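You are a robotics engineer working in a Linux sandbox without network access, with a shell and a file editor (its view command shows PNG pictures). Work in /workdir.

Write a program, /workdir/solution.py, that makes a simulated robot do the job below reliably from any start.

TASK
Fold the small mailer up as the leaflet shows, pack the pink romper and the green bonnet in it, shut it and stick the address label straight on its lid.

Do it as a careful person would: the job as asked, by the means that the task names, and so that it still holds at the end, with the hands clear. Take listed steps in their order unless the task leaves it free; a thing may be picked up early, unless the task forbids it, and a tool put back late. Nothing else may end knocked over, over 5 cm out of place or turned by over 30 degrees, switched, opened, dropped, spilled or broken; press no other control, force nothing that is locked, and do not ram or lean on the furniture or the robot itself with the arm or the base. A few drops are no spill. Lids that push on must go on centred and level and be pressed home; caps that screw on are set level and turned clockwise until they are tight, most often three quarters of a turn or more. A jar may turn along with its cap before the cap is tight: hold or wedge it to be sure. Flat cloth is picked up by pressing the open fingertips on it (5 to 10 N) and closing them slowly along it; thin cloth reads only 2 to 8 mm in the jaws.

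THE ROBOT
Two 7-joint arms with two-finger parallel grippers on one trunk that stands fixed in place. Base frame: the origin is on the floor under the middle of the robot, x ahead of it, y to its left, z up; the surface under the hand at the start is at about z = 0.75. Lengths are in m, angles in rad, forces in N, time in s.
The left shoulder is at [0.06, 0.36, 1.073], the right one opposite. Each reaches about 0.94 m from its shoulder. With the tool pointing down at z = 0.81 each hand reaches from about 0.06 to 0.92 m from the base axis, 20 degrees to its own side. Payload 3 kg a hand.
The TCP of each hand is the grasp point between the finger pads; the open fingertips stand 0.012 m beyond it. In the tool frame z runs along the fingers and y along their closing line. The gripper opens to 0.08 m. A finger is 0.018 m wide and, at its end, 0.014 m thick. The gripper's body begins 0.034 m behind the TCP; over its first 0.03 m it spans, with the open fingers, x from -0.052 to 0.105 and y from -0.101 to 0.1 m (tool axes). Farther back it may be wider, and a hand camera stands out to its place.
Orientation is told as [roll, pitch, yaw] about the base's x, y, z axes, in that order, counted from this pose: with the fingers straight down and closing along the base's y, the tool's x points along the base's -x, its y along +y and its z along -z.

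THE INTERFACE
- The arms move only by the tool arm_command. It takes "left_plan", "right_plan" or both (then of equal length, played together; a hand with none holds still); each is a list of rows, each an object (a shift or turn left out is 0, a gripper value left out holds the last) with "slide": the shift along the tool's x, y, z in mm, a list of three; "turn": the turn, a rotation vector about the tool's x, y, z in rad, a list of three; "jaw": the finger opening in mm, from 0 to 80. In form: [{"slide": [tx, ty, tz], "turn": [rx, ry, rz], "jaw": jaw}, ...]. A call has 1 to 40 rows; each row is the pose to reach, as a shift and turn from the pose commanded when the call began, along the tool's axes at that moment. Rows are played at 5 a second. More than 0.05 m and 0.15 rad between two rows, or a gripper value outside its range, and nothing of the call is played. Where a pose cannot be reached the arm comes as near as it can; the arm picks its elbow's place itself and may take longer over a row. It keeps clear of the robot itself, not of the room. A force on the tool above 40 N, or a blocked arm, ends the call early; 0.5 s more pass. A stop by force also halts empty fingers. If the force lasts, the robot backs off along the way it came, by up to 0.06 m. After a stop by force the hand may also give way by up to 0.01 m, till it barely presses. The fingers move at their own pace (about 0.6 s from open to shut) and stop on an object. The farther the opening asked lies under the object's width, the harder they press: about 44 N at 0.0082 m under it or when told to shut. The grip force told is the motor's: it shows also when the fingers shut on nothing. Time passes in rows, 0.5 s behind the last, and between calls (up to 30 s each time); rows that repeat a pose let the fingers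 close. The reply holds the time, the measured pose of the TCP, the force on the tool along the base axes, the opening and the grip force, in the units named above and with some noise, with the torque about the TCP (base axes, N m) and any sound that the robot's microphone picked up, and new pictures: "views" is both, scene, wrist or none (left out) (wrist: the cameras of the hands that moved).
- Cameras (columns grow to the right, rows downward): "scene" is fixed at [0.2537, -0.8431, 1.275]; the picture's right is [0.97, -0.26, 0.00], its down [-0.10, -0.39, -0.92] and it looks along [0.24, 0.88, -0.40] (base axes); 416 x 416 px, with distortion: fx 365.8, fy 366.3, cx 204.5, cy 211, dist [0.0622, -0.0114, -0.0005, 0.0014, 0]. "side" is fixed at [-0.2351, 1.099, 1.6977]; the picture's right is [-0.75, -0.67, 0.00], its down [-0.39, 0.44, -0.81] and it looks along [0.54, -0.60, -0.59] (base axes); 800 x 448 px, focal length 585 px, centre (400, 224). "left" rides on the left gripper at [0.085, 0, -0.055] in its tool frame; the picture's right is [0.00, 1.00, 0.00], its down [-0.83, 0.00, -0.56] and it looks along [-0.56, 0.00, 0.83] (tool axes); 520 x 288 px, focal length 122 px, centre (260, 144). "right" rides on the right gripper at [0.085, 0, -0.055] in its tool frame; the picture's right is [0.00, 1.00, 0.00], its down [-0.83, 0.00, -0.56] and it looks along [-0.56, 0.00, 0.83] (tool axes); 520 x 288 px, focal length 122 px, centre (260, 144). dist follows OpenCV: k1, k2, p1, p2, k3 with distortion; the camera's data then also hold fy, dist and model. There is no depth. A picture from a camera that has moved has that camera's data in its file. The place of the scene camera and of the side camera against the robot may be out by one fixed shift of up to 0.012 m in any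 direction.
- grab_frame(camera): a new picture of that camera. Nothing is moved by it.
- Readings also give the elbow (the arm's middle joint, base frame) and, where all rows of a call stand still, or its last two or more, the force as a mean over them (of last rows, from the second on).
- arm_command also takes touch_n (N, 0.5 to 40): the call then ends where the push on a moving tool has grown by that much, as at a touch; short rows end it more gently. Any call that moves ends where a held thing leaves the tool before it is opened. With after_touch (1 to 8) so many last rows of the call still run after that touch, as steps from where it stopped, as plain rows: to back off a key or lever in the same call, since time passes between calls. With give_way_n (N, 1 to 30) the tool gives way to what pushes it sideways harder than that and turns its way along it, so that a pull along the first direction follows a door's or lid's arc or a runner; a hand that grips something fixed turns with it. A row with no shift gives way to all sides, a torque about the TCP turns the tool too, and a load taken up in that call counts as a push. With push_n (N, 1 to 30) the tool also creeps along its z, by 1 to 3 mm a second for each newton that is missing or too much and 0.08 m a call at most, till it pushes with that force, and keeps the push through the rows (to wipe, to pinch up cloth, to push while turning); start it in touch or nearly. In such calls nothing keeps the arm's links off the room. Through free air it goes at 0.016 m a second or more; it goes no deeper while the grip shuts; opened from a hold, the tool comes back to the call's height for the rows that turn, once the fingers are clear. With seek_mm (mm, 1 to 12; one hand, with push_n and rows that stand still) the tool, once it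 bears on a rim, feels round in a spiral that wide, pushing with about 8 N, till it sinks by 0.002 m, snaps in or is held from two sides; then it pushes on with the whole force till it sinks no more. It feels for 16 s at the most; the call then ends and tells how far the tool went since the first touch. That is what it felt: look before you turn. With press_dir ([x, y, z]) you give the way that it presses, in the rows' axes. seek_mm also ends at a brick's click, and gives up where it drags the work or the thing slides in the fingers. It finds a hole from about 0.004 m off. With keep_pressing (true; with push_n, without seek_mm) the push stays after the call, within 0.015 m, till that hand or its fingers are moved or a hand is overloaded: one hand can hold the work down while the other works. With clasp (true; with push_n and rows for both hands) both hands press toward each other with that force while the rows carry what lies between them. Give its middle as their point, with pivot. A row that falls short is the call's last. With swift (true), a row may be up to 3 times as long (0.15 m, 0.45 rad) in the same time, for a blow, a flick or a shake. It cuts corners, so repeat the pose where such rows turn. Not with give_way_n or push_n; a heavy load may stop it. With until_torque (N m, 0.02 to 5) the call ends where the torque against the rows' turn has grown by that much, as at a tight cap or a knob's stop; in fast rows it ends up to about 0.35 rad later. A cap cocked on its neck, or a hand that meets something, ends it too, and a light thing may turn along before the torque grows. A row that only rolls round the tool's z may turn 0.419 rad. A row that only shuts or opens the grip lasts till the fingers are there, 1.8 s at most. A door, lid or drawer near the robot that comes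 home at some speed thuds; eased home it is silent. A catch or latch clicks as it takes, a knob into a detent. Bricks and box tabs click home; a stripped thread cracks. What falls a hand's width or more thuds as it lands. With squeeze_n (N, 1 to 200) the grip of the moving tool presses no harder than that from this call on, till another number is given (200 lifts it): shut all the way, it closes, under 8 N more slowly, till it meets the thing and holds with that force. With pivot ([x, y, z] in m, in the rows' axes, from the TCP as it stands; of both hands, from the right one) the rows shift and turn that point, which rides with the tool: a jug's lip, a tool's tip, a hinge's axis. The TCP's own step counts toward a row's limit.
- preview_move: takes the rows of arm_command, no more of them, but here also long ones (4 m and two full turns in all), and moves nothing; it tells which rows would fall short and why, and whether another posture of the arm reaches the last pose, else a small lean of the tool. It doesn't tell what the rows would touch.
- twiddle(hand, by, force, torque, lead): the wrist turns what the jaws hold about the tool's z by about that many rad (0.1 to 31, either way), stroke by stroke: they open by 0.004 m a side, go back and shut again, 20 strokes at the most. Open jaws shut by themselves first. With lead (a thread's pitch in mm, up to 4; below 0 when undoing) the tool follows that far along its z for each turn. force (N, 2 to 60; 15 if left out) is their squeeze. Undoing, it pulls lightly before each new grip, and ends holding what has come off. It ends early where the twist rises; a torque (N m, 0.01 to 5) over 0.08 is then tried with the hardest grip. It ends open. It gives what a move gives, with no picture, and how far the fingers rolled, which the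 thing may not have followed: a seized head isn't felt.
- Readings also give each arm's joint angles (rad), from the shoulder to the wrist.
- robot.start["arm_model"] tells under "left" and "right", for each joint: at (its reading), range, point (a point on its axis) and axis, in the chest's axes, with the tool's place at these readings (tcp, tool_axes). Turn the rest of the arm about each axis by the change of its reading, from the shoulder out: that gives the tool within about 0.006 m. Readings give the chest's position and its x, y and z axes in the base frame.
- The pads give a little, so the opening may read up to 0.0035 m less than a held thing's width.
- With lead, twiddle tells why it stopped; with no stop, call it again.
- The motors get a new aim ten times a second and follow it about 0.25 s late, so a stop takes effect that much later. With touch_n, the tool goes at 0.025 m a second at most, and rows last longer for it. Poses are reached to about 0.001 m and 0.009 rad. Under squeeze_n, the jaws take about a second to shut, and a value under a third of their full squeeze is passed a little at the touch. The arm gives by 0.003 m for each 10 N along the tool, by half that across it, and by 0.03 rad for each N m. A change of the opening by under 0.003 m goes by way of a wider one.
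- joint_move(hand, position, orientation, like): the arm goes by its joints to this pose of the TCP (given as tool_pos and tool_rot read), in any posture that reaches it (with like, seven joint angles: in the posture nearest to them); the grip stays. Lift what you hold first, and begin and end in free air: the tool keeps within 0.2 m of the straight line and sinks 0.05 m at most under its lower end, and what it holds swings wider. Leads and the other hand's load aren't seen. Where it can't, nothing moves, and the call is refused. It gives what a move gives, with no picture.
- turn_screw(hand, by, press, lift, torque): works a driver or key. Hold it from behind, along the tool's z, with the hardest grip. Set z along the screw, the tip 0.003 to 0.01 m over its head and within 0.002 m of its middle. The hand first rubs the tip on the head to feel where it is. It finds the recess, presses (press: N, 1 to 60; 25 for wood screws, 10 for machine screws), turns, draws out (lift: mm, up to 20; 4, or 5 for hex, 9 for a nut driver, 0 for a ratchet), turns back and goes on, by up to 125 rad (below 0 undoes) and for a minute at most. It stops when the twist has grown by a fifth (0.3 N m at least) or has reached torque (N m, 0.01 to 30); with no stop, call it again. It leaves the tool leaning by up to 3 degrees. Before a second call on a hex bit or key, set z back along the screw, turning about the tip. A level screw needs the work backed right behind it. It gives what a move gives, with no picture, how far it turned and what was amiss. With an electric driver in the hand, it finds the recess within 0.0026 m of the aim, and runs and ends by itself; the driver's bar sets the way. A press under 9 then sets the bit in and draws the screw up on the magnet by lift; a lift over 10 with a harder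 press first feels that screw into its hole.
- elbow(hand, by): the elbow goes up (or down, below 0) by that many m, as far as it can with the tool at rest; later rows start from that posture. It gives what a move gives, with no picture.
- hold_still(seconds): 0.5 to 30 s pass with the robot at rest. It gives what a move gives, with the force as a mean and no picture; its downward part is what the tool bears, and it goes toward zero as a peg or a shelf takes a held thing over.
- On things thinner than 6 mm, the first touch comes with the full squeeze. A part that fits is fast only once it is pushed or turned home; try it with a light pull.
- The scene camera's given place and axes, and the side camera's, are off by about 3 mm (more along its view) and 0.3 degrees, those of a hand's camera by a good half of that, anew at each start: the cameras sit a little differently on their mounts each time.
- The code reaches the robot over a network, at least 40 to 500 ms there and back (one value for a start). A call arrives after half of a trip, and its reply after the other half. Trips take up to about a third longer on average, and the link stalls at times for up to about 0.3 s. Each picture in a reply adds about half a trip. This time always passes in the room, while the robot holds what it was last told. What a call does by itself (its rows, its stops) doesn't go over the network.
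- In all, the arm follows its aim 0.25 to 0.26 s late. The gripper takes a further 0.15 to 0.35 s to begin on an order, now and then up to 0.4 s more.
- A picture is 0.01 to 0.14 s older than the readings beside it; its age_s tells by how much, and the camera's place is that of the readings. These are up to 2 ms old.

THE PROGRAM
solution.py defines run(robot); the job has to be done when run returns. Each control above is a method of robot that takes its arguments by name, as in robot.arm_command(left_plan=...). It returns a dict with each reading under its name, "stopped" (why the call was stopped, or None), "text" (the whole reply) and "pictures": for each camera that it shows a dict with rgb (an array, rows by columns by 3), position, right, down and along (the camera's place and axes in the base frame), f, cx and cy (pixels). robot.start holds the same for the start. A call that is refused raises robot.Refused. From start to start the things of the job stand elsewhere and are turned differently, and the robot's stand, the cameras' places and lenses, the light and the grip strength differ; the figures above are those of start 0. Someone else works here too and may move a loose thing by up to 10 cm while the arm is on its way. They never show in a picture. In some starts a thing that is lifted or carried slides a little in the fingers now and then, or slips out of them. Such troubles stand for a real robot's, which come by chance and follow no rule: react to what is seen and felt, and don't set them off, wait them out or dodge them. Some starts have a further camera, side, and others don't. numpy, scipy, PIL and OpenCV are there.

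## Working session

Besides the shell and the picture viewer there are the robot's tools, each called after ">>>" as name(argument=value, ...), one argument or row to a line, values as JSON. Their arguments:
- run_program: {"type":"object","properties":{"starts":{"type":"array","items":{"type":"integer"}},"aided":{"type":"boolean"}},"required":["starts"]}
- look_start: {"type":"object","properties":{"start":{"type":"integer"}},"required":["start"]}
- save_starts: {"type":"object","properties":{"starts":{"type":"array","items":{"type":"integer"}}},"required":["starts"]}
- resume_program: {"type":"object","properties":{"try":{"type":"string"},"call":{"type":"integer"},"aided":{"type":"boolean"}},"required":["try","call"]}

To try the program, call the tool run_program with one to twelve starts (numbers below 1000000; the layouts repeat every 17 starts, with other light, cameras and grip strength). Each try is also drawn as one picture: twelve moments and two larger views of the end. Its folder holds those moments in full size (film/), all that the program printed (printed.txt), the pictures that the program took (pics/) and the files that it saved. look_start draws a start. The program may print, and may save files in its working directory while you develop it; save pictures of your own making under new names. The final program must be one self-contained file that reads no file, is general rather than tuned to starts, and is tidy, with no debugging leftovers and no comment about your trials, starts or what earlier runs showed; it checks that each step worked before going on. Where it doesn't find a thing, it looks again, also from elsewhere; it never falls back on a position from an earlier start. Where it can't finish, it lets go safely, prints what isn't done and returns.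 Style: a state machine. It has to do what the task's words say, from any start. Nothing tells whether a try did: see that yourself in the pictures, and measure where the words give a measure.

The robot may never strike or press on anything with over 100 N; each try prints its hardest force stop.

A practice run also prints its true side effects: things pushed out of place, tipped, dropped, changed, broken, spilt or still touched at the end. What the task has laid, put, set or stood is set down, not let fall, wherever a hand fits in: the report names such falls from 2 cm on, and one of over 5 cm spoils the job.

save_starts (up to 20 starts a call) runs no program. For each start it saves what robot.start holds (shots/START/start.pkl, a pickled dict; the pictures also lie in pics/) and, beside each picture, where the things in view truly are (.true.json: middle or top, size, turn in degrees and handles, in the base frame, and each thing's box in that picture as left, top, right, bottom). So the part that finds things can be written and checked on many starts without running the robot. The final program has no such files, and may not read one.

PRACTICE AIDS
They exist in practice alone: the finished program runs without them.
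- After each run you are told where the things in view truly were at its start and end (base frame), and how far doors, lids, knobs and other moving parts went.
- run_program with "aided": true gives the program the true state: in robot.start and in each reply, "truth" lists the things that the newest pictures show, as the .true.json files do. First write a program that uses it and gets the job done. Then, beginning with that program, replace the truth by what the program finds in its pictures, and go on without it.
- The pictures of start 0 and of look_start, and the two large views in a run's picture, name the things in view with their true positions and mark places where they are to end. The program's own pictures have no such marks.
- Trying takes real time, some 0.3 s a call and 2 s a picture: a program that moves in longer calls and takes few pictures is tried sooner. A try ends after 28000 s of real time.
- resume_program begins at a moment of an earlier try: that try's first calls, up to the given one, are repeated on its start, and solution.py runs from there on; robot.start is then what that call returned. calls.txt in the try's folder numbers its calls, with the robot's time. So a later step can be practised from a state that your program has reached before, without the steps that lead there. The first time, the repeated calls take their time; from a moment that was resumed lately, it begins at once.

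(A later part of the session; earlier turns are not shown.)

```bash
cd /workdir && cat src/a_geometry.py src/b_arms.py src/g_paths.py
```

```text
"""Fold the small mailer, pack the romper and the bonnet, shut it and stick the address label on its lid.

Lengths are in mm and angles in degrees, except where the robot's own interface is called.
Every path is written for the left hand, in the frame of the thing that it works on, and is mirrored for the right.
"""
import math
import re
from typing import NamedTuple, Optional

import cv2
import numpy as np
from scipy.spatial.transform import Rotation

# ---------------------------------------------------------------------------------------------------- geometry

LEFT, RIGHT = 1, -1
SIDE = {LEFT: 'left', RIGHT: 'right'}
TABLE = 750.0
DOWN = np.diag([-1.0, 1.0, -1.0])
FINGERTIP = (0, 0, 12)


def sin(angle):
    return math.sin(math.radians(angle))


def cos(angle):
    return math.cos(math.radians(angle))


def heading(x, y):
    return math.degrees(math.atan2(y, x))


def rot(axis, angle):
    if isinstance(axis, str):
        axis = np.eye(3)['xyz'.index(axis)]
    return Rotation.from_rotvec(np.asarray(axis, float) * math.radians(angle)).as_matrix()


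def attitude(yaw=0.0, lean=0.0, tilt=0.0):
    """Tool axes of a hand that points down. Its top leans toward the robot and tilts toward its own side."""
    return rot('x', -tilt) @ rot('y', -lean) @ rot('z', yaw) @ DOWN


class Pose(NamedTuple):
    """A pose of a hand. With no jaw opening, the last one is kept."""
    tcp: np.ndarray
    axes: np.ndarray
    jaw: Optional[float] = None

    def shifted(self, x=0.0, y=0.0, z=0.0):
        return self._replace(tcp=self.tcp + (x, y, z))

    def opened(self, jaw):
        return self._replace(jaw=jaw)

    def turned(self, turn, centre):
        return Pose(centre + turn @ (self.tcp - centre), turn @ self.axes, self.jaw)

    def point(self, tip=FINGERTIP):
        return self.tcp + self.axes @ tip


def tip_at(point, axes, jaw=None, tip=FINGERTIP):
    """The pose that puts the tool's point `tip` at `point`."""
    return Pose(np.asarray(point, float) - axes @ tip, axes, jaw)


def against(point, normal, axes, jaw=0.0, finger=0):
    """The pose that sets the leading corner of the shut fingertips, or of one finger (+1, -1), on a face."""
    across = (finger * (jaw / 2 + 1.3), finger * (jaw / 2 + 15)) if finger else (-15, 15)
    corners = np.array([(x, y, 12.0) for x in (-9, 9) for y in across])
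    height = corners @ axes.T @ normal
    share = np.exp((height.min() - height) / 2.5)
    share /= share.sum()
    return tip_at(point + np.asarray(normal) * (share @ height - height.min()), axes, jaw, share @ corners)


class Frame:
    """A level frame on the table, given in the robot's base frame."""

    def __init__(self, x=0.0, y=0.0, yaw=0.0):
        self.x, self.y, self.yaw = x, y, yaw

    @property
    def origin(self):
        return np.array([self.x, self.y, TABLE])

    @property
    def axes(self):
        return rot('z', self.yaw)

    def to_base(self, points):
        return self.origin + np.asarray(points, float) @ self.axes.T

    def from_base(self, points):
        return (np.asarray(points, float) - self.origin) @ self.axes

    def pose_to_base(self, side, pose):
        mirror = np.diag([1.0, side, 1.0])
        return Pose(self.to_base(mirror @ pose.tcp), self.axes @ mirror @ pose.axes @ mirror, pose.jaw)

    def pose_from_base(self, side, pose):
        mirror = np.diag([1.0, side, 1.0])
        return Pose(mirror @ self.from_base(pose.tcp), mirror @ self.axes.T @ pose.axes @ mirror, pose.jaw)


# -------------------------------------------------------------------------------------------------- the mailer
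# Its frame lies under the middle of its floor, with x toward the lid.

CARD = 2.5
HALF_DEPTH, HALF_WIDTH, WALL, LID, TUCK = 48.5, 103.3, 65.0, 93.5, 59.0
FRONT_EDGE = -HALF_DEPTH - WALL


def rectangle(x0, x1, y0, y1):
    return [(x0, y0), (x1, y0), (x1, y1), (x0, y1)]


def blank_panels():
    """name: (parent, a point on the hinge, outward direction, outline), all as the blank lies flat."""
    notch = [(-113.5, 10.5), (-106, 7.5), (-103, 0), (-106, -7.5), (-113.5, -10.5)]
    corner = [(246, 87), (256, 84.3), (263.3, 77), (266, 67)]
    ear = [(51.5, 100), (111, 100), (111, 119), (95.5, 144), (54.5, 144), (51.5, 140)]
    wing = [(115, 91.5), (200, 91.5), (181, 147.5), (156, 147.5), (141, 135.5), (128, 121), (119.5, 106.5)]
    panels = {
        'floor': (None, (0, 0), (1, 0), rectangle(-48.5, 48.5, -103.3, 103.3)),
        'front': ('floor', (-48.5, 0), (-1, 0), [(-48.5, -100), (-48.5, 100), (-113.5, 100), *notch, (-113.5, -100)]),
        'back': ('floor', (48.5, 0), (1, 0), rectangle(48.5, 113.5, -100, 100)),
        'lid': ('back', (113.5, 0), (1, 0), rectangle(113.5, 207, -91.5, 91.5)),
        'tuck': ('lid', (207, 0), (1, 0), [(207, 87), *corner, *[(x, -y) for x, y in corner[::-1]], (207, -87)]),
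    }
    for side, word in SIDE.items():
        for name, parent, hinge, outline in (
                ('front ear', 'front', 100, [(-x, y) for x, y in ear]),
                ('back ear', 'back', 100, ear),
                ('wing', 'lid', 91.5, wing),
                ('outer', 'floor', 103.3, rectangle(-49.5, 49.5, 103.3, 168.3)),
                ('top', word + ' outer', 168.3, rectangle(-45.5, 45.5, 168.3, 175.3)),
                ('inner', word + ' top', 175.3, [(-45.5, 175.3), (45.5, 175.3), (42.5, 238.5), (-42.5, 238.5)])):
            panels[f'{word} {name}'] = (parent, (0, side * hinge), (0, side), [(x, side * y) for x, y in outline])
    return panels


PANELS = blank_panels()


class Mailer(Frame):
    """Where the mailer is and how far each crease is folded. 'floor' is its rocking back about the back crease."""

    def __init__(self, x=0.0, y=0.0, yaw=0.0, folds=()):
        super().__init__(x, y, yaw)
        self.folds = {**dict.fromkeys(PANELS, 0.0), **dict(folds)}

    def copy(self):
        return Mailer(self.x, self.y, self.yaw, self.folds)

    def panel_places(self):
        """name: (turn, shift), which carry a point of the flat blank to its place in the base frame."""
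        places = {None: (self.axes, self.origin)}
        for name, (parent, hinge, outward, _) in PANELS.items():
            if parent is None:
                fold, hinge = rot('y', self.folds[name]), (HALF_DEPTH, 0)
            else:
                fold = rot((outward[1], -outward[0], 0), self.folds[name])
            pivot = np.array([*hinge, CARD / 2])
            turn, shift = places[parent]
            places[name] = (turn @ fold, turn @ (pivot - fold @ pivot) + shift)
        del places[None]
        return places
# ---------------------------------------------------------------------------------------------------- the arms

HOME = Pose(np.array([520.0, 220.0, 270.0]), attitude())
HOME_JOINTS = [0.15, 0.05, 0.15, 2.25, 0.0, 0.85, 0.3]
BASE = Frame()


class Trouble(Exception):
    """A step did not go as it should."""


class Arms:
    """Moves the hands along poses given in `frame`, and reads what they feel."""

    def __init__(self, robot):
        self.robot, self.reply, self.frame = robot, robot.start, BASE
        self.aims = {side: self.measured(side)._replace(jaw=min(80.0, self.width(side))) for side in SIDE}
        self.pressing, self.heard = set(), set()

    def reading(self, side, name):
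        return np.array(self.reply[f'{SIDE[side]}_{name}'], float)

    def measured(self, side):
        axes = Rotation.from_euler('xyz', self.reading(side, 'tool_rot')).as_matrix() @ DOWN
        return Pose(self.reading(side, 'tool_pos') * 1000, axes)

    def resync(self, side):
        self.aims[side] = self.measured(side).opened(self.aims[side].jaw)

    def aimed(self, side):
        return self.frame.pose_from_base(side, self.aims[side])

    def actual(self, side):
        return self.frame.pose_from_base(side, self.measured(side))

    def width(self, side):
        return float(self.reading(side, 'width')) * 1000

    def force(self, side):
        return self.reading(side, 'wrist_force') @ self.frame.axes * (1, side, 1)

    def downward(self, side):
        return (-self.aims[side].axes[2]).tolist()

    def rows(self, side, poses, step, turn):
        """The path through poses of the base frame, cut into rows that are short enough."""
        last, rows = self.aims[side], []
        for pose in poses:
            jaw = last.jaw if pose.jaw is None else pose.jaw
            shift, spin = pose.tcp - last.tcp, Rotation.from_matrix(last.axes.T @ pose.axes).as_rotvec()
            count = math.ceil(max(1, np.linalg.norm(shift) / step, math.degrees(np.linalg.norm(spin)) / turn) - 1e-3)
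            for k in np.arange(1, count + 1) / count:
                rows.append(Pose(last.tcp + shift * k, last.axes @ Rotation.from_rotvec(spin * k).as_matrix(), jaw))
            last = pose.opened(jaw)
        return rows

    def plans(self, paths):
        plans = {}
        for side, rows in paths.items():
            tcp, axes, jaw = self.aims[side]
            held = all(row.jaw == jaw > 0 for row in rows) and abs(self.width(side) - jaw) < 3
            plans[SIDE[side] + '_plan'] = [
                {'slide': ((row.tcp - tcp) @ axes).round(3).tolist(),
                 'turn': Rotation.from_matrix(axes.T @ row.axes).as_rotvec().round(5).tolist(),
                 **({} if held else {'jaw': float(np.clip(row.jaw, 0, 80))})} for row in rows]
        return plans

    def play(self, paths, **options):
        """One call. Tells how it ended: None, 'touch', or 'slip' where the robot missed a thing in its jaws."""
        try:
            self.reply = self.robot.arm_command(**self.plans(paths), **options)
        except self.robot.Refused as refusal:
            raise Trouble(f'a move was refused: {refusal}') from None
        self.pressing -= set(paths)
        if 'click' in self.reply['text']:
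            self.heard.add('click')
        self.aims.update({side: rows[-1] for side, rows in paths.items()})
        stop, short = self.reply['stopped'], 'out of reach' in self.reply['text']
        for side in SIDE:
            if stop or short or (side in paths and 'push_n' in options):
                self.resync(side)
        if short:
            raise Trouble('a hand could not reach its place')
        if not stop:
            return None
        if 'as much as was asked' in stop:
            return 'touch'
        if 'left the tool' in stop:
            return 'slip'
        raise Trouble(stop)

    def move_both(self, paths, step=45.0, turn=8.0, settle=0, **options):
        """Plays a path for each hand named, then `settle` rows at rest. Tells whether a touch ended it."""
        paths = {side: [self.frame.pose_to_base(side, pose) for pose in poses] or [self.aims[side]]
                 for side, poses in paths.items()}
        others = {side: [self.aims[side]] for side in SIDE if side not in paths and side not in self.pressing}
        slips = 0
        while any(paths.values()):
            paths = {side: self.rows(side, poses, step, turn) for side, poses in paths.items()}
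            count, settle = max(map(len, paths.values())) + settle, 0
            paths = {side: rows + rows[-1:] * (count - len(rows)) for side, rows in paths.items()}
            ending, done = self.play({side: rows[:40] for side, rows in paths.items()}, **options), 40
            if ending == 'touch':
                return True
            if ending == 'slip':
                slips += 1
                if slips > 5:
                    raise Trouble('the grip keeps giving way')
                row = re.search(r'row (\d+)', self.reply['stopped'])
                done = min(int(row[1]) if row else 40, count) - 1
                if others:
                    self.play(others)
            paths = {side: rows[done:] for side, rows in paths.items()}
        return False

    def move(self, side, *poses, **how):
        return self.move_both({side: poses}, **how)

    def shift(self, side, *shifts, **how):
        here = self.aimed(side)
        return self.move(side, *[here.shifted(*shift) for shift in shifts], **how)

    def jaws(self, side, *openings, **how):
        here = self.aimed(side)
        return self.move(side, *[here.opened(jaw) for jaw in openings], **how)

    def pin(self, side, force):
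        """Presses straight down, and goes on pressing until this hand is moved again."""
        self.move(side, settle=4, push_n=force, keep_pressing=True, press_dir=self.downward(side))
        self.pressing.add(side)
        if self.force(side)[2] < force / 2:
            raise Trouble(f'the {SIDE[side]} hand found nothing to press on')

    def unpin(self, side):
        self.shift(side, (0, 0, 16), settle=2)
        self.resync(side)

    def wait(self, seconds):
        self.reply = self.robot.hold_still(seconds=seconds)

    def reaches(self, side, poses):
        rows = [self.frame.pose_to_base(side, pose.opened(40)) for pose in poses]
        return 'fall short' not in self.robot.preview_move(**self.plans({side: rows}))['text']

    def home(self, side, pose=HOME):
        """Brings an arm that is in free air to a pose of the base frame, with its elbow up."""
        tcp, axes, _ = BASE.pose_to_base(side, pose)
        try:
            self.reply = self.robot.joint_move(
                hand=SIDE[side], position=(tcp / 1000).round(4).tolist(), like=HOME_JOINTS,
                orientation=Rotation.from_matrix(axes @ DOWN).as_euler('xyz').round(4).tolist())
        except self.robot.Refused as refusal:
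            raise Trouble(f'a move was refused: {refusal}') from None
        self.pressing.discard(side)
        self.resync(side)
        if self.reply['stopped']:
            raise Trouble(self.reply['stopped'])
# ------------------------------------------------------------------------------- poses of a hand at the mailer

def lookout(x, y, z, jaw=0.0):
    """A pose from which the hand's camera looks straight down."""
    return tip_at((x, y, z), attitude(lean=-30), jaw)


def flap_hook(way, gap, z):
    """Shut fingertips at the side flap's back edge (way 1) or front edge (way -1), `gap` short of it."""
    return against(np.array([way * (44.3 + gap), 200, z]), np.array([way, 0, 0]), attitude(yaw=60))


def floor_pin(x, z, lean):
    return tip_at((x, 45, z), attitude(lean=lean), 80, (-9, 0, 12))


def flap_pin(rocked):
    """Open fingertips on the side flap, which rocks with the floor about the back crease."""
    return tip_at((89 - 89 * cos(rocked), 200, CARD + 89 * sin(rocked)), attitude(-90, 0, 15), 66, (9, 0, 12))


def front_push(crease, angle, depth, radius=None):
    """One finger, `depth` above its end, on the card ahead of the crease at x = `crease`, raised by `angle`."""
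    radius = radius or crease - FRONT_EDGE
    point = (crease - radius * cos(angle) - 1.25 * sin(angle), 105, 1.25 + radius * sin(angle) - 1.25 * cos(angle))
    return tip_at(point, attitude(lean=22), 80, (-9, 0, 12 - depth))


def front_nudge(x, z):
    """The open fingers' far corners at `x`: they push straight, one on either side of the middle."""
    return tip_at((x, 0, z), attitude(lean=15), 80, (-9, 0, 12))


def back_push(angle, depth, radius, y, lean=0.0):
    """Shut fingers, `depth` above their end, behind the lid and the tuck flap, raised by `angle` with the back wall."""
    point = (HALF_DEPTH + radius * cos(angle) + 1.25 * sin(angle), y, 1.25 + radius * sin(angle) - 1.25 * cos(angle))
    lean = np.interp(angle, (35, 55, 92, 116), (lean, 0, 0, -12))
    return tip_at(point, attitude(0, lean, 15), 0, (9, 0, 12 - depth))


def wall_grip(angle, radius=38.0, y=70.0, tilt=10.0):
    """Fingers on either side of the front wall, their ends `radius` from its crease."""
    point = (-HALF_DEPTH - radius * cos(angle), y + (radius - 38) * sin(tilt) / cos(tilt), 1.25 + radius * sin(angle))
    return tip_at(point, rot('y', angle - 90) @ attitude(-90, 0, tilt))


def tuck_grip(angle, radius=197.0):
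    """Fingers on either side of the tuck flap while it stands in line with the back wall."""
    return tip_at((HALF_DEPTH + radius * cos(angle), 60, 1.25 + radius * sin(angle)),
                  rot('y', 90 - angle) @ attitude(-90, 0, 10))


def ear_face(wall, wall_angle, radius, fold, out, gap=0.0):
    """A point off the outer face of an ear of the back wall (1) or front wall (-1), and the face's normal."""
    up = np.array([wall * cos(wall_angle), 0, sin(wall_angle)])
    inward, side = np.array([-wall * sin(wall_angle), 0, cos(wall_angle)]), np.array([0.0, 1.0, 0.0])
    normal = side * sin(fold) - inward * cos(fold)
    hinge = (wall * HALF_DEPTH, 100, 1.25) + radius * up
    return hinge + out * (side * cos(fold) + inward * sin(fold)) + (1.25 + gap) * normal, normal


def front_ear_path(wall_angle):
    def finger(fold, out, corner, gap=0):
        return tip_at(ear_face(-1, wall_angle, 29, fold, out, gap)[0], attitude(lean=8), 0, (corner, -15, 12))
    return ([finger(0, 35, -9, gap) for gap in (14, 3)] + [finger(fold, 35, -9) for fold in (5, 15, 35, 55)]
            + [finger(75, 36, -9), finger(90, 42, -9)] + [finger(fold, 26, 9) for fold in (105, 120, 130)])


def back_ear_paths(wall_angle, give):
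    """Two strokes: from the side, under the lid's wing, and then from above. The wall gives way to the push."""
    def low(fold, yields=0, out=36, gap=0):
        return against(*ear_face(1, wall_angle + yields * give, 36, fold, out, gap), attitude(83, 21, 55))

    def high(fold, yields=0, out=36, gap=0):
        return against(*ear_face(1, wall_angle + yields * give, 33, fold, out, gap), attitude(10, 22), 80, -1)
    return ([low(0, 0, 58, 14), low(0, 0, 36, 14), low(0, 0, 36, 4), low(4, 10), low(12, 17), low(30, 15),
             low(50, 12), low(70, 6), low(88)],
            [high(45, 0, 56, 10), high(45, 0, 38, 8), high(55, 2), high(70, 4), high(90), high(105, -3),
             high(120, -5, 34), high(130, -7, 32), high(138, -8, 32)])


def scoop(y, z):
    return tip_at((0, y, z), attitude(90, 0, 38), 0, (9, 0, 12))


def under_flap(angle, yaw, tilt, radius, x):
    """Shut fingertips under the side flap, which is raised by `angle`."""
    gap = 1.25 + (9 * abs(sin(yaw)) + 15 * abs(cos(yaw))) * sin(min(90, angle + tilt))
    point = (x, HALF_WIDTH + radius * cos(angle) + gap * sin(angle), 1.25 + radius * sin(angle) - gap * cos(angle))
    return tip_at(point, attitude(yaw, 0, tilt), 0)


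def roller(y, z, jaw):
    """The inner finger's pad at `y`; the other finger stays outside the side wall."""
    return tip_at((-12, y + jaw / 2, z), attitude(), jaw)


def edge_pin(x, z):
    return tip_at((x, 52, z), attitude(lean=5), 40)


def side_pin(z):
    """The far finger's end on the side wall, clear of the lid's wing. The other finger hangs free."""
    return tip_at((-16, 104.5, z), attitude(-90, -20, 22), 80, (-3.5, 54, 12))


class Lid:
    """Places on the lid and its flaps. `tip` is how far the lid has come down from upright."""

    def __init__(self, back_wall):
        self.hinge = np.array([HALF_DEPTH + WALL * cos(back_wall), 0, 1.25 + WALL * sin(back_wall)])

    def point(self, tip, along, out=0.0):
        return self.hinge + (out * cos(tip) - along * sin(tip), 0, along * cos(tip) + out * sin(tip))

    def tuck_face(self, tip, fold, along, gap=0.0):
        normal = np.array([cos(tip + fold), 0, sin(tip + fold)])
        return self.point(tip, LID) + along * np.array([-normal[2], 0, normal[0]]) + (1.25 + gap) * normal, normal

    def tuck_push(self, fold, gap=0.0):
        return against(*self.tuck_face(0, fold, 46, gap), attitude()).shifted(y=22)

    def wing_push(self, fold, out=42.0, gap=0.0):
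        normal = np.array([cos(fold), sin(fold), 0])
        point = self.point(0, 46) + (-out * sin(fold), 91.5 + out * cos(fold), 0) + (1.25 + gap) * normal
        return against(point, normal, attitude(83, 21, 55))

    def front_finger(self, tip, fold, lean, gap=0.0):
        """Astride the ridge between lid and tuck flap, with the front finger on the flap."""
        return tip_at(self.tuck_face(tip, fold, 31, gap)[0], attitude(-90, lean), 46, (0, -24.3, 12))

    def rear_finger(self, tip, lean, jaw, back=31.0, out=0.0):
        """Astride the ridge, with the rear finger on the lid, `back` from the ridge."""
        return tip_at(self.point(tip, LID - back, 1.25 + out), attitude(-90, lean), jaw, (0, jaw / 2 + 1.3, 12))

    def pinch(self, tip, jaw):
        """Astride the ridge, with both fingers on the card: the opening sets the fold of the tuck flap."""
        return self.rear_finger(tip, tip - math.degrees(math.asin(jaw / 66.4)), jaw)


def garment_pinch(z):
    """In the garment's frame: the open fingers on its axis, one on the garment and one past its far end."""
    return tip_at((0, 48, z), attitude(), 78)


def label_pinch(y, z, slope, jaw, skew, depth=0.0):
    """The hand at the label's side edge. The point is on the lower finger's pad, `depth` from its end."""
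    return tip_at((-31.5, y, z), attitude(0, skew, 90 - slope), jaw, (0, jaw / 2, 12 - depth))
```

```bash
cd /workdir && cat src/c_views.py src/d_fit.py src/e_things.py src/f_eyes.py
```

```text
# ---------------------------------------------------------------------------------------------------- pictures

CARD_REDNESS = 0.2      # log(R/G) of the card above that of the table
TABLE_DEPTH = 560.0     # from the table's front edge to the stacked cartons, which are brown like the mailer


def sample(image, pixels):
    pixels = (np.asarray(pixels) - 0.5).astype(np.float32)
    return cv2.remap(image, pixels[..., 0], pixels[..., 1], cv2.INTER_LINEAR)


def paint(mask, pixels, value=1):
    if len(pixels) > 2:
        cv2.fillPoly(mask, [((np.clip(pixels, -3e4, 3e4) - 0.5) * 16).astype(np.int32)], value, shift=4)


def hand_parts(jaw):
    """Corner points of the palm and the fingers' parts in the tool's frame, a little oversize."""
    def block(depth, *levels):
        return np.array([(x, y, z) for x in (-depth, depth) for z, *across in levels for y in across], float)
    parts = [block(23, (-33, -104, 104), (-50, -104, 104))]
    for inner in (jaw / 2, -jaw / 2 - 1e-3):
        out = math.copysign(1, inner)
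        parts.append(block(11, (13, inner - out, inner + 16 * out), (-6, inner - out, inner + 17 * out)))
        parts.append(block(12, (-5, inner + out, inner + 17 * out), (-24, inner + 9 * out, inner + 29 * out),
                           (-36, inner + 4 * out, inner + 29 * out)))
    return parts


class View:
    """A picture, the camera that took it, and which of its pixels show card and which the table."""

    def __init__(self, camera, picture, mount, hands=(), table_edge=None):
        self.camera, self.mount = camera, mount
        self.position = np.array(picture['position'], float) * 1000
        self.axes = np.array([picture['right'], picture['down'], picture['along']], float)
        self.focus = np.array([picture['f'], picture.get('fy', picture['f'])], float)
        self.centre = np.array([picture['cx'], picture['cy']], float)
        self.distortion = np.array(picture.get('dist', np.zeros(5)), float)
        self.rgb = np.asarray(picture['rgb'], np.float32)
        self.shape = self.rgb.shape[:2]
        self.clear = self.clear_of(hands)
        self.classify(table_edge)

    def placed(self, mount=None):
        """The camera's place and axes, corrected by how it sits on its mount (a shift and a turn)."""
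        mount = self.mount if mount is None else mount
        return self.position + mount[:3] @ self.axes, Rotation.from_rotvec(np.radians(mount[3:])).as_matrix() @ self.axes

    def project(self, points, mount=None):
        """Pixels of points in the base frame; nan for those behind the camera."""
        position, axes = self.placed(mount)
        local = (np.asarray(points, float) - position) @ axes.T
        flat = local[..., :2] / np.where(local[..., 2:] > 8, local[..., 2:], np.nan)
        if self.distortion.any():
            k1, k2, p1, p2, k3 = self.distortion
            x, y = flat[..., 0], flat[..., 1]
            r2 = np.minimum(x * x + y * y, 1.5)
            gain = 1 + r2 * (k1 + r2 * (k2 + r2 * k3))
            flat = np.stack([x * gain + 2 * p1 * x * y + p2 * (r2 + 2 * x * x),
                             y * gain + 2 * p2 * x * y + p1 * (r2 + 2 * y * y)], -1)
        return self.centre + self.focus * flat

    def clear_of(self, hands):
        """The pixels that the given hands (poses in the base frame) leave free."""
        clear = np.ones(self.shape, np.uint8)
        for hand in hands:
            for part in hand_parts(hand.jaw):
                pixels = self.project(hand.tcp + part @ hand.axes.T)
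                if np.isfinite(pixels).all():
                    paint(clear, cv2.convexHull(pixels.astype(np.float32))[:, 0], 0)
        if self.camera in SIDE.values():
            clear[-self.shape[0] // 7:] = 0
        return clear.astype(bool)

    def within(self, table_edge):
        """The pixels that look at the table's plane short of the cartons."""
        rows, columns = np.indices(self.shape)
        flat = (np.stack([columns, rows], -1) + 0.5 - self.centre) / self.focus
        rays = np.dstack([flat, np.ones(self.shape)]) @ self.axes
        reach = (TABLE - self.position[2]) / np.minimum(rays[..., 2], -1e-3)
        x, y = (self.position[k] + reach * rays[..., k] for k in (0, 1))
        near, far = (100, 1000) if table_edge is None else (table_edge.x - 90, table_edge.x + TABLE_DEPTH)
        return (rays[..., 2] < 0) & (near < x) & (x < far) & (abs(y) < 750)

    def classify(self, table_edge):
        soft = cv2.GaussianBlur(self.rgb, (0, 0), 0.7) + 8
        red, self.blue = np.log(soft[..., 0] / soft[..., 1]), np.log(soft[..., 2] / soft[..., 1])
        usable = self.clear & self.within(table_edge) & (soft[..., 1] > 26)
        olive = usable & (red + 0.35 * self.blue < -0.1) & (self.blue < -0.33)
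        self.red = red - (np.median(red[olive]) if olive.sum() > 200 else 0.0)
        self.table = usable & (abs(self.red) < 0.07) & (self.blue < -0.25)
        self.card = usable & (abs(self.red - CARD_REDNESS - 0.03) < 0.13) & (abs(self.blue + 0.4) < 0.24)
        self.evidence = self.card.astype(np.float32) - self.table

    def plan(self, image, frame, half_size, height=0.0, cell=2.0):
        """The image as seen from straight above on a level plane. Rows run along x and columns along y."""
        x, y = (np.arange(-half, half + cell / 2, cell) for half in half_size)
        points = np.stack(np.broadcast_arrays(x[:, None], y[None, :], height), -1)
        return sample(np.asarray(image, np.float32), np.nan_to_num(self.project(frame.to_base(points)), nan=-9))


def find_table_edge(views, beside):
    """A frame on the table's front edge, level with the place `beside`, its x pointing into the table."""
    frame, half, cell = Frame(400, beside.y), (300, 280), 1.0
    points = []
    for view in views:
        table = view.plan(view.table, frame, half, cell=cell)[:, ::8] > 0.5
        clear = view.plan(view.clear, frame, half, cell=cell)[:, ::8] > 0.5
        for k in range(table.shape[1]):
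            runs = np.flatnonzero(np.convolve(table[:, k], np.ones(8), 'valid') == 8)
            if len(runs) and runs[0] > 15 and clear[runs[0] - 15:runs[0], k].all():
                points.append((frame.x - half[0] + (runs[0] - 0.5) * cell, k * 8 * cell - half[1]))
    if len(points) < 30:
        return None
    x, y = np.array(points).T
    lines = [(slope, x[k] - slope * y[k]) for slope in np.linspace(-0.2, 0.2, 41) for k in range(0, len(x), 5)]
    slope, at = max(lines, key=lambda line: np.sum(abs(x - line[0] * y - line[1]) < 2.5))
    on_edge = abs(x - slope * y - at) < 3
    if on_edge.sum() < 25:
        return None
    slope, at = np.polyfit(y[on_edge], x[on_edge], 1)
    return Frame(at, beside.y, -heading(1, slope))
# ------------------------------------------------------------------------------ fitting the mailer to pictures

def along_outline(outline, spacing=5.0):
    """Points round a panel's outline, on its lower and upper face, and the outline's direction at each."""
    corners = np.array(outline, float)
    points, directions = [], []
    for start, end in zip(corners, np.roll(corners, -1, 0)):
        length = np.linalg.norm(end - start)
        for share in np.linspace(0, 1, math.ceil(length / spacing), endpoint=False):
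            points.append(start + share * (end - start))
            directions.append((end - start) / length * (share > 0))
    flat = np.zeros((len(points), 1))
    return np.array([np.hstack([points, flat]), np.hstack([points, flat + CARD]), np.hstack([directions, flat])])


OUTLINES = {name: along_outline(panel[3]) for name, panel in PANELS.items()}
OUTLINE_ENDS = np.cumsum([outline.shape[1] for outline in OUTLINES.values()])
PLACE = ('x', 'y', 'yaw')


def outline_points(mailer):
    """The lower points, the upper points and the directions of all outlines, in the base frame."""
    places = mailer.panel_places()
    return np.hstack([outline @ places[name][0].T + np.outer((1, 1, 0), places[name][1])[:, None]
                      for name, outline in OUTLINES.items()])


def varied(mailer, names, changes):
    mailer = mailer.copy()
    for name, change in zip(names, changes):
        if name in PLACE:
            setattr(mailer, name, getattr(mailer, name) + change)
        else:
            mailer.folds[name] += change
    return mailer


def silhouette(view, points):
    mask = np.zeros(view.shape, np.uint8)
    for face in view.project(points[:2]):
        for pixels in np.split(face, OUTLINE_ENDS[:-1]):
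            paint(mask, pixels[np.isfinite(pixels[:, 0])])
    return mask


def overlap(mailer, views):
    """Card less table within the silhouettes, as a share of all the card in view."""
    points = outline_points(mailer)
    covered = sum(float(view.evidence[silhouette(view, points) > 0].sum()) for view in views)
    return covered / max(500.0, sum(float(view.card.sum()) for view in views))


def mismatch(mailer, views):
    """Table well inside the silhouettes and card well outside, as a share of all the card in view."""
    points, wrong, card = outline_points(mailer), 0, 0
    for view in views:
        mask, brush = silhouette(view, points), np.ones((5, 5), np.uint8)
        around = cv2.dilate(mask, np.ones((41, 41), np.uint8)) > cv2.dilate(mask, brush)
        wrong += np.sum(view.table & (cv2.erode(mask, brush) > 0)) + np.sum(view.card & around)
        card += np.sum(view.card & (mask > 0))
    return wrong / card if card > 500 else 1.0


def search(mailer, views, spreads):
    """Shifts and folds the mailer, in ever smaller steps, till it covers the card in the pictures best."""
    names, scale = list(spreads), np.array(list(spreads.values()), float)

    def worth(changes):
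        return overlap(varied(mailer, names, changes * scale), views) - 0.001 * changes @ changes

    best = np.zeros(len(names))
    top = worth(best)
    for step in (1.0, 0.5, 0.25, 0.12, 0.06):
        for _ in range(5):
            before = top
            for way in np.vstack([np.eye(len(names)), -np.eye(len(names))]):
                value = worth(best + step * way)
                if value > top:
                    best, top = best + step * way, value
            if top == before:
                break
    return varied(mailer, names, best * scale)


def edge_matches(view, points, reach):
    """Where the silhouette's edges are in the picture: face and number of each point, its pixel and normal."""
    lower, upper, ahead = view.project(np.stack([points[0], points[1], points[0] + points[2]]))
    along = ahead - lower
    length = np.linalg.norm(along, axis=1)
    with np.errstate(invalid='ignore'):
        chosen = np.flatnonzero((length > 0.12) & np.isfinite(upper[:, 0]) & (abs(lower - view.centre) < view.centre).all(1))
    if not len(chosen):
        return chosen, chosen, np.zeros((0, 2)), np.zeros((0, 2))
    normal = along[chosen, ::-1] * (1, -1) / length[chosen, None]
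    chosen, normal = np.tile(chosen, 2), np.vstack([normal, -normal])
    face = (np.sum((upper - lower)[chosen] * normal, 1) > 0).astype(int)
    pixel = np.stack([lower, upper])[face, chosen]

    def across(image, start, offsets):
        return sample(image, start[:, None] + np.asarray(offsets)[..., None] * normal[:, None])

    inside = across(silhouette(view, points).astype(np.float32), pixel, [-3, 1.5, 3, 4.5])
    offsets = np.arange(-reach - 4, reach + 5)
    card, table = (across(mask.astype(np.float32), pixel, offsets) for mask in (view.card, view.table))
    count = 2 * reach + 1
    steps = np.minimum(card[:, :count] + card[:, 1:count + 1] + card[:, 2:count + 2],
                       table[:, 6:count + 6] + table[:, 7:count + 7] + table[:, 8:]) / 3
    good = (inside[:, 0] > 0.9) & (inside[:, 1:].max(1) < 0.3) & (steps.max(1) > 0.85)
    weight = np.where(steps > 0.85, np.exp(-(offsets[4:-4] / reach) ** 2), 1e-9)
    found = pixel + normal * ((weight @ offsets[4:-4]) / weight.sum(1))[:, None]
    for _ in range(2):
        colours = across(view.rgb, found, np.arange(-3.5, 3.6, 0.5))
        inner, outer = colours[:, :3].mean(1), colours[:, -3:].mean(1)
        contrast = np.sum((inner - outer) ** 2, 1) + 1e-6
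        share = np.einsum('nkc,nc->nk', colours[:, 3:-3] - outer[:, None], inner - outer) / contrast[:, None]
        found = found + normal * np.clip((share.sum(1) - 4.5) * 0.5, -1.5, 1.5)[:, None]
    good &= contrast > 15 ** 2
    return face[good], chosen[good], found[good], normal[good]


def fit_edges(mailer, views, spreads, mount_spreads=None):
    """Least squares on the silhouette's edges. With mount_spreads, the cameras' mounts are corrected too.

    Returns the mailer and how uncertain each fitted number still is."""
    names, cameras = list(spreads), sorted(mount_spreads or ())
    scale = np.concatenate([list(spreads.values()), *[mount_spreads[camera] for camera in cameras]])
    mounts = {view.camera: view.mount for view in views}
    changes = np.zeros(len(scale))
    for reach in (9, 6, 4, 3, 2):
        now = varied(mailer, names, changes)
        points = outline_points(now)
        nudged = [outline_points(varied(now, [name], [0.1])) for name in names]
        normal_matrix, pull = np.diag(scale ** -2.0), -changes / scale ** 2
        for view in views:
            face, chosen, found, normal = edge_matches(view, points, reach)
            pixel = view.project(points[face, chosen])
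            slopes = np.zeros((len(scale), len(chosen), 2))
            for k, moved in enumerate(nudged):
                slopes[k] = view.project(moved[face, chosen]) - pixel
            if view.camera in cameras:
                first = len(names) + 6 * cameras.index(view.camera)
                for k in range(6):
                    slopes[first + k] = view.project(points[face, chosen], view.mount + 0.1 * np.eye(6)[k]) - pixel
            slopes = np.nan_to_num(np.sum(slopes * normal, -1) / 0.1)
            error = np.sum((found - pixel) * normal, 1)
            weight = 0.5 / (1 + (3 * error / reach) ** 2)
            normal_matrix += slopes * weight @ slopes.T
            pull += slopes * weight @ error
        step = np.linalg.solve(normal_matrix, pull)
        changes += step
        for k, camera in enumerate(cameras):
            mounts[camera] += step[len(names) + 6 * k:][:6]
    doubt = np.sqrt(np.diag(np.linalg.inv(normal_matrix)))
    return varied(mailer, names, changes), dict(zip(names, doubt))
# ------------------------------------------------------------------------ finding the garments and the label

GARMENT_SIZE, GARMENT_HEIGHT = (53.0, 148.0), 10.0
LABEL_SIZE = (80.0, 60.0)


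class Plane(NamedTuple):
    """A frame of any slope."""
    origin: np.ndarray
    axes: np.ndarray

    def to_base(self, points):
        return self.origin + np.asarray(points, float) @ self.axes.T


def best_rectangle(image, cell, size, candidates, band):
    """Of the candidates (x, y, yaw from the plan's middle), the one that is brightest against what lies round it.

    Returns it and its contrast. The plan is nan where it is hidden."""
    along, depth = np.meshgrid(np.linspace(-0.42, 0.42, 9), band * np.array([0.3, 0.65, 1.0]))
    probes = []
    for axis, way in ((0, 1), (0, -1), (1, 1), (1, -1)):
        for inward in (1, -1):
            probe = np.stack([way * (size[axis] / 2 - inward * depth), along * size[1 - axis]], -1).reshape(-1, 2)
            probes.append(probe[:, ::-1] if axis else probe)
    probes, best = np.array(probes) / cell, (None, -np.inf)
    middle, limit = (np.array(image.shape) - 1) / 2, np.array(image.shape) - 1
    xs, ys, yaws = candidates
    places = np.stack(np.meshgrid(xs, ys, indexing='ij'), -1).reshape(-1, 2)
    for yaw in yaws:
        cells = np.rint(middle + places[:, None, None] / cell + probes @ rot('z', yaw)[:2, :2].T).astype(int)
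        cells = np.clip(cells, 0, limit)
        values = image[cells[..., 0], cells[..., 1]]
        steps = values[:, ::2] - values[:, 1::2]
        sides = np.nansum(steps, -1) / np.maximum(np.isfinite(steps).sum(-1), 14)
        contrast = (sides.mean(1) + np.sort(sides, 1)[:, :2].mean(1)) / 2
        if contrast.max() > best[1]:
            best = ((*places[contrast.argmax()], yaw), float(contrast.max()))
    return best


def around(centre, spans, steps):
    return [middle + np.arange(-span, span + step / 2, step) for middle, span, step in zip(centre, spans, steps)]


def visible_plan(view, image, frame, half_size, height, cell):
    seen = view.plan(view.clear, frame, half_size, height, cell) > 0.9
    return np.where(seen, view.plan(image, frame, half_size, height, cell), np.nan)


def garment_colour(view, colour):
    if colour == 'pink':
        return view.clear & (view.red > 0.14) & (view.blue > -0.1) & (view.rgb.max(2) > 45)
    return view.clear & (view.red < -0.14) & (view.blue + 0.25 * view.red < -0.07) & (view.rgb.max(2) > 45)


def find_garment(view, colour, near, span):
    """The frame of the bagged garment within `span` of the frame `near`, its y along the bag, or None."""
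    cell, half = 2.0, (span + 90, span + 90)
    colours = garment_colour(view, colour)
    patch = (view.plan(colours, near, half, GARMENT_HEIGHT, cell) > 0.5).astype(np.uint8)
    count, labels = cv2.connectedComponents(cv2.morphologyEx(patch, cv2.MORPH_CLOSE, np.ones((5, 5), np.uint8)))
    found = []
    for k in range(1, count):
        points = np.argwhere(labels == k) * cell - half
        if not 1200 < len(points) * cell ** 2 < 8000:
            continue
        lengthwise = np.linalg.eigh(np.cov(points.T))[1][:, 1]
        x, y, _ = near.to_base((*points.mean(0), 0))
        guess, size = Frame(x, y, near.yaw + heading(*lengthwise) - 90), (80, 130)
        blue = visible_plan(view, view.blue, guess, size, GARMENT_HEIGHT, 1.0)
        table = view.plan(view.table, guess, size, GARMENT_HEIGHT, 1.0) > 0.5
        if table.sum() < 3000:
            continue
        bag = np.clip((blue - np.nanmedian(blue[table])) / 0.3, 0, 1)
        bag += 0.5 * view.plan(colours, guess, size, GARMENT_HEIGHT, 1.0)
        (x, y, yaw), contrast = best_rectangle(bag, 1.0, GARMENT_SIZE, around((0, 0, 0), (14, 36, 20), (2, 2, 2)), 14)
        found.append((contrast, Frame(*guess.to_base((x, y, 0))[:2], guess.yaw + yaw)))
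    contrast, garment = max(found, key=lambda pair: pair[0], default=(0, None))
    return garment if contrast > 0.35 else None


def find_label(view, plane, span, turn, height=0.0):
    """The label's x, y and yaw in a plane, within `span` and `turn` of its middle, or None."""
    whiteness = np.log(view.rgb.min(2) + 10)
    half = (span + 65, span + 65)
    rough, contrast = best_rectangle(visible_plan(view, whiteness, plane, half, height, 1.0), 1.0, LABEL_SIZE,
                                     around((0, 0, 0), (span, span, turn), (3, 3, 4)), 7)
    if contrast < 0.2:
        return None
    image = visible_plan(view, view.rgb.min(2), plane, half, height, 0.4)
    return best_rectangle(image, 0.4, LABEL_SIZE, around(rough, (3.2, 3.2, 4), (0.4, 0.4, 0.5)), 3.5)[0]


def find_free_middle(views, x, y):
    """The middle of the free stretch of table at `x`, between the things that lie left and right of `y`."""
    frame, half, cell = Frame(x, y), (50, 420), 4.0
    free = np.max([view.plan(view.table | view.card, frame, half, cell=cell) for view in views], 0) > 0.5
    taken = np.flatnonzero(np.convolve(free.mean(0) < 0.7, np.ones(5), 'same') == 5) * cell - half[1]
    left, right = taken[taken > 0].min(initial=half[1]), taken[taken < 0].max(initial=-half[1])
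    if left - right < 490:
        return y
    return y + float(np.clip(0, right + 268, left - 268) if left - right > 536 else (left + right) / 2)
# ---------------------------------------------------------------------------------------------------- the eyes

WRIST_MOUNT = np.array([1.7, 1.7, 1.7, 0.2, 0.2, 0.2])
MOUNT_SPREADS = {'left': WRIST_MOUNT, 'right': WRIST_MOUNT, 'scene': np.array([7, 7, 8, 0.3, 0.3, 0.3])}
ALL_CAMERAS = tuple(MOUNT_SPREADS)
SETTLED = {'x': 4.0, 'y': 4.0, 'yaw': 2.0}
MOVED = {'x': 50.0, 'y': 50.0, 'yaw': 12.0}
GOOD_MATCH = 0.03


class Eyes:
    """Takes pictures and finds the things of the job in them."""

    def __init__(self, robot, arms):
        self.robot, self.arms = robot, arms
        self.mounts = {camera: np.zeros(6) for camera in ALL_CAMERAS}
        self.table_edge = None

    def views(self, *cameras):
        hands = [self.arms.measured(side).opened(self.arms.width(side)) for side in SIDE]
        return [View(camera, self.robot.grab_frame(camera=camera)['pictures'][camera], self.mounts[camera],
                     hands, self.table_edge) for camera in cameras]

    def blank(self, views):
        """The flat blank, wherever it lies, or None."""
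        guesses = [Mailer(x, y) for x in range(300, 701, 100) for y in range(-200, 201, 100)]
        blank = search(max(guesses, key=lambda guess: overlap(guess, views)), views, MOVED)
        blank, _ = fit_edges(blank, views, MOVED)
        return blank if mismatch(blank, views) < GOOD_MATCH else None

    def calibrate(self, blank, views):
        """Learns how each camera sits on its mount from several views of the flat blank."""
        for mount in self.mounts.values():
            mount[:] = 0
        blank, _ = fit_edges(blank, views, MOVED, MOUNT_SPREADS)
        if mismatch(blank, views) > GOOD_MATCH:
            raise Trouble('the views of the blank do not agree')
        return blank

    def mailer(self, expected, views, folds):
        """The mailer near where it is expected or, failing that, farther off. `folds` are the uncertain creases."""
        found = []
        for place in (SETTLED, MOVED):
            rough = search(expected, views, {**place, **folds})
            mailer, _ = fit_edges(rough, views, {**SETTLED, **folds})
            found.append((mismatch(mailer, views), mailer))
            if found[-1][0] < GOOD_MATCH:
                return mailer
        wrong, mailer = min(found, key=lambda pair: pair[0])
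        if wrong > 3 * GOOD_MATCH:
            raise Trouble('the mailer does not look as it should')
        return mailer

    def garment(self, colour, near, span):
        """The garment's frame, turned so that its free end lies along +y, or None."""
        view, = self.views('left')
        garment = find_garment(view, colour, near, span)
        if garment is None:
            return None
        ends = [Frame(garment.x, garment.y, (garment.yaw + turn + 215) % 360 - 215) for turn in (0, 180)]
        return sorted(ends, key=lambda end: abs(end.yaw + 35))

    def packed(self, colour, box):
        """How much of the garment's colour shows within the mailer's walls, in square mm."""
        view, = self.views('left')
        return float(view.plan(garment_colour(view, colour), box, (46, 94), 25).sum()) * 4

    def label(self, camera, plane, span, turn, height=0.0):
        view, = self.views(camera)
        return find_label(view, plane, span, turn, height)
```

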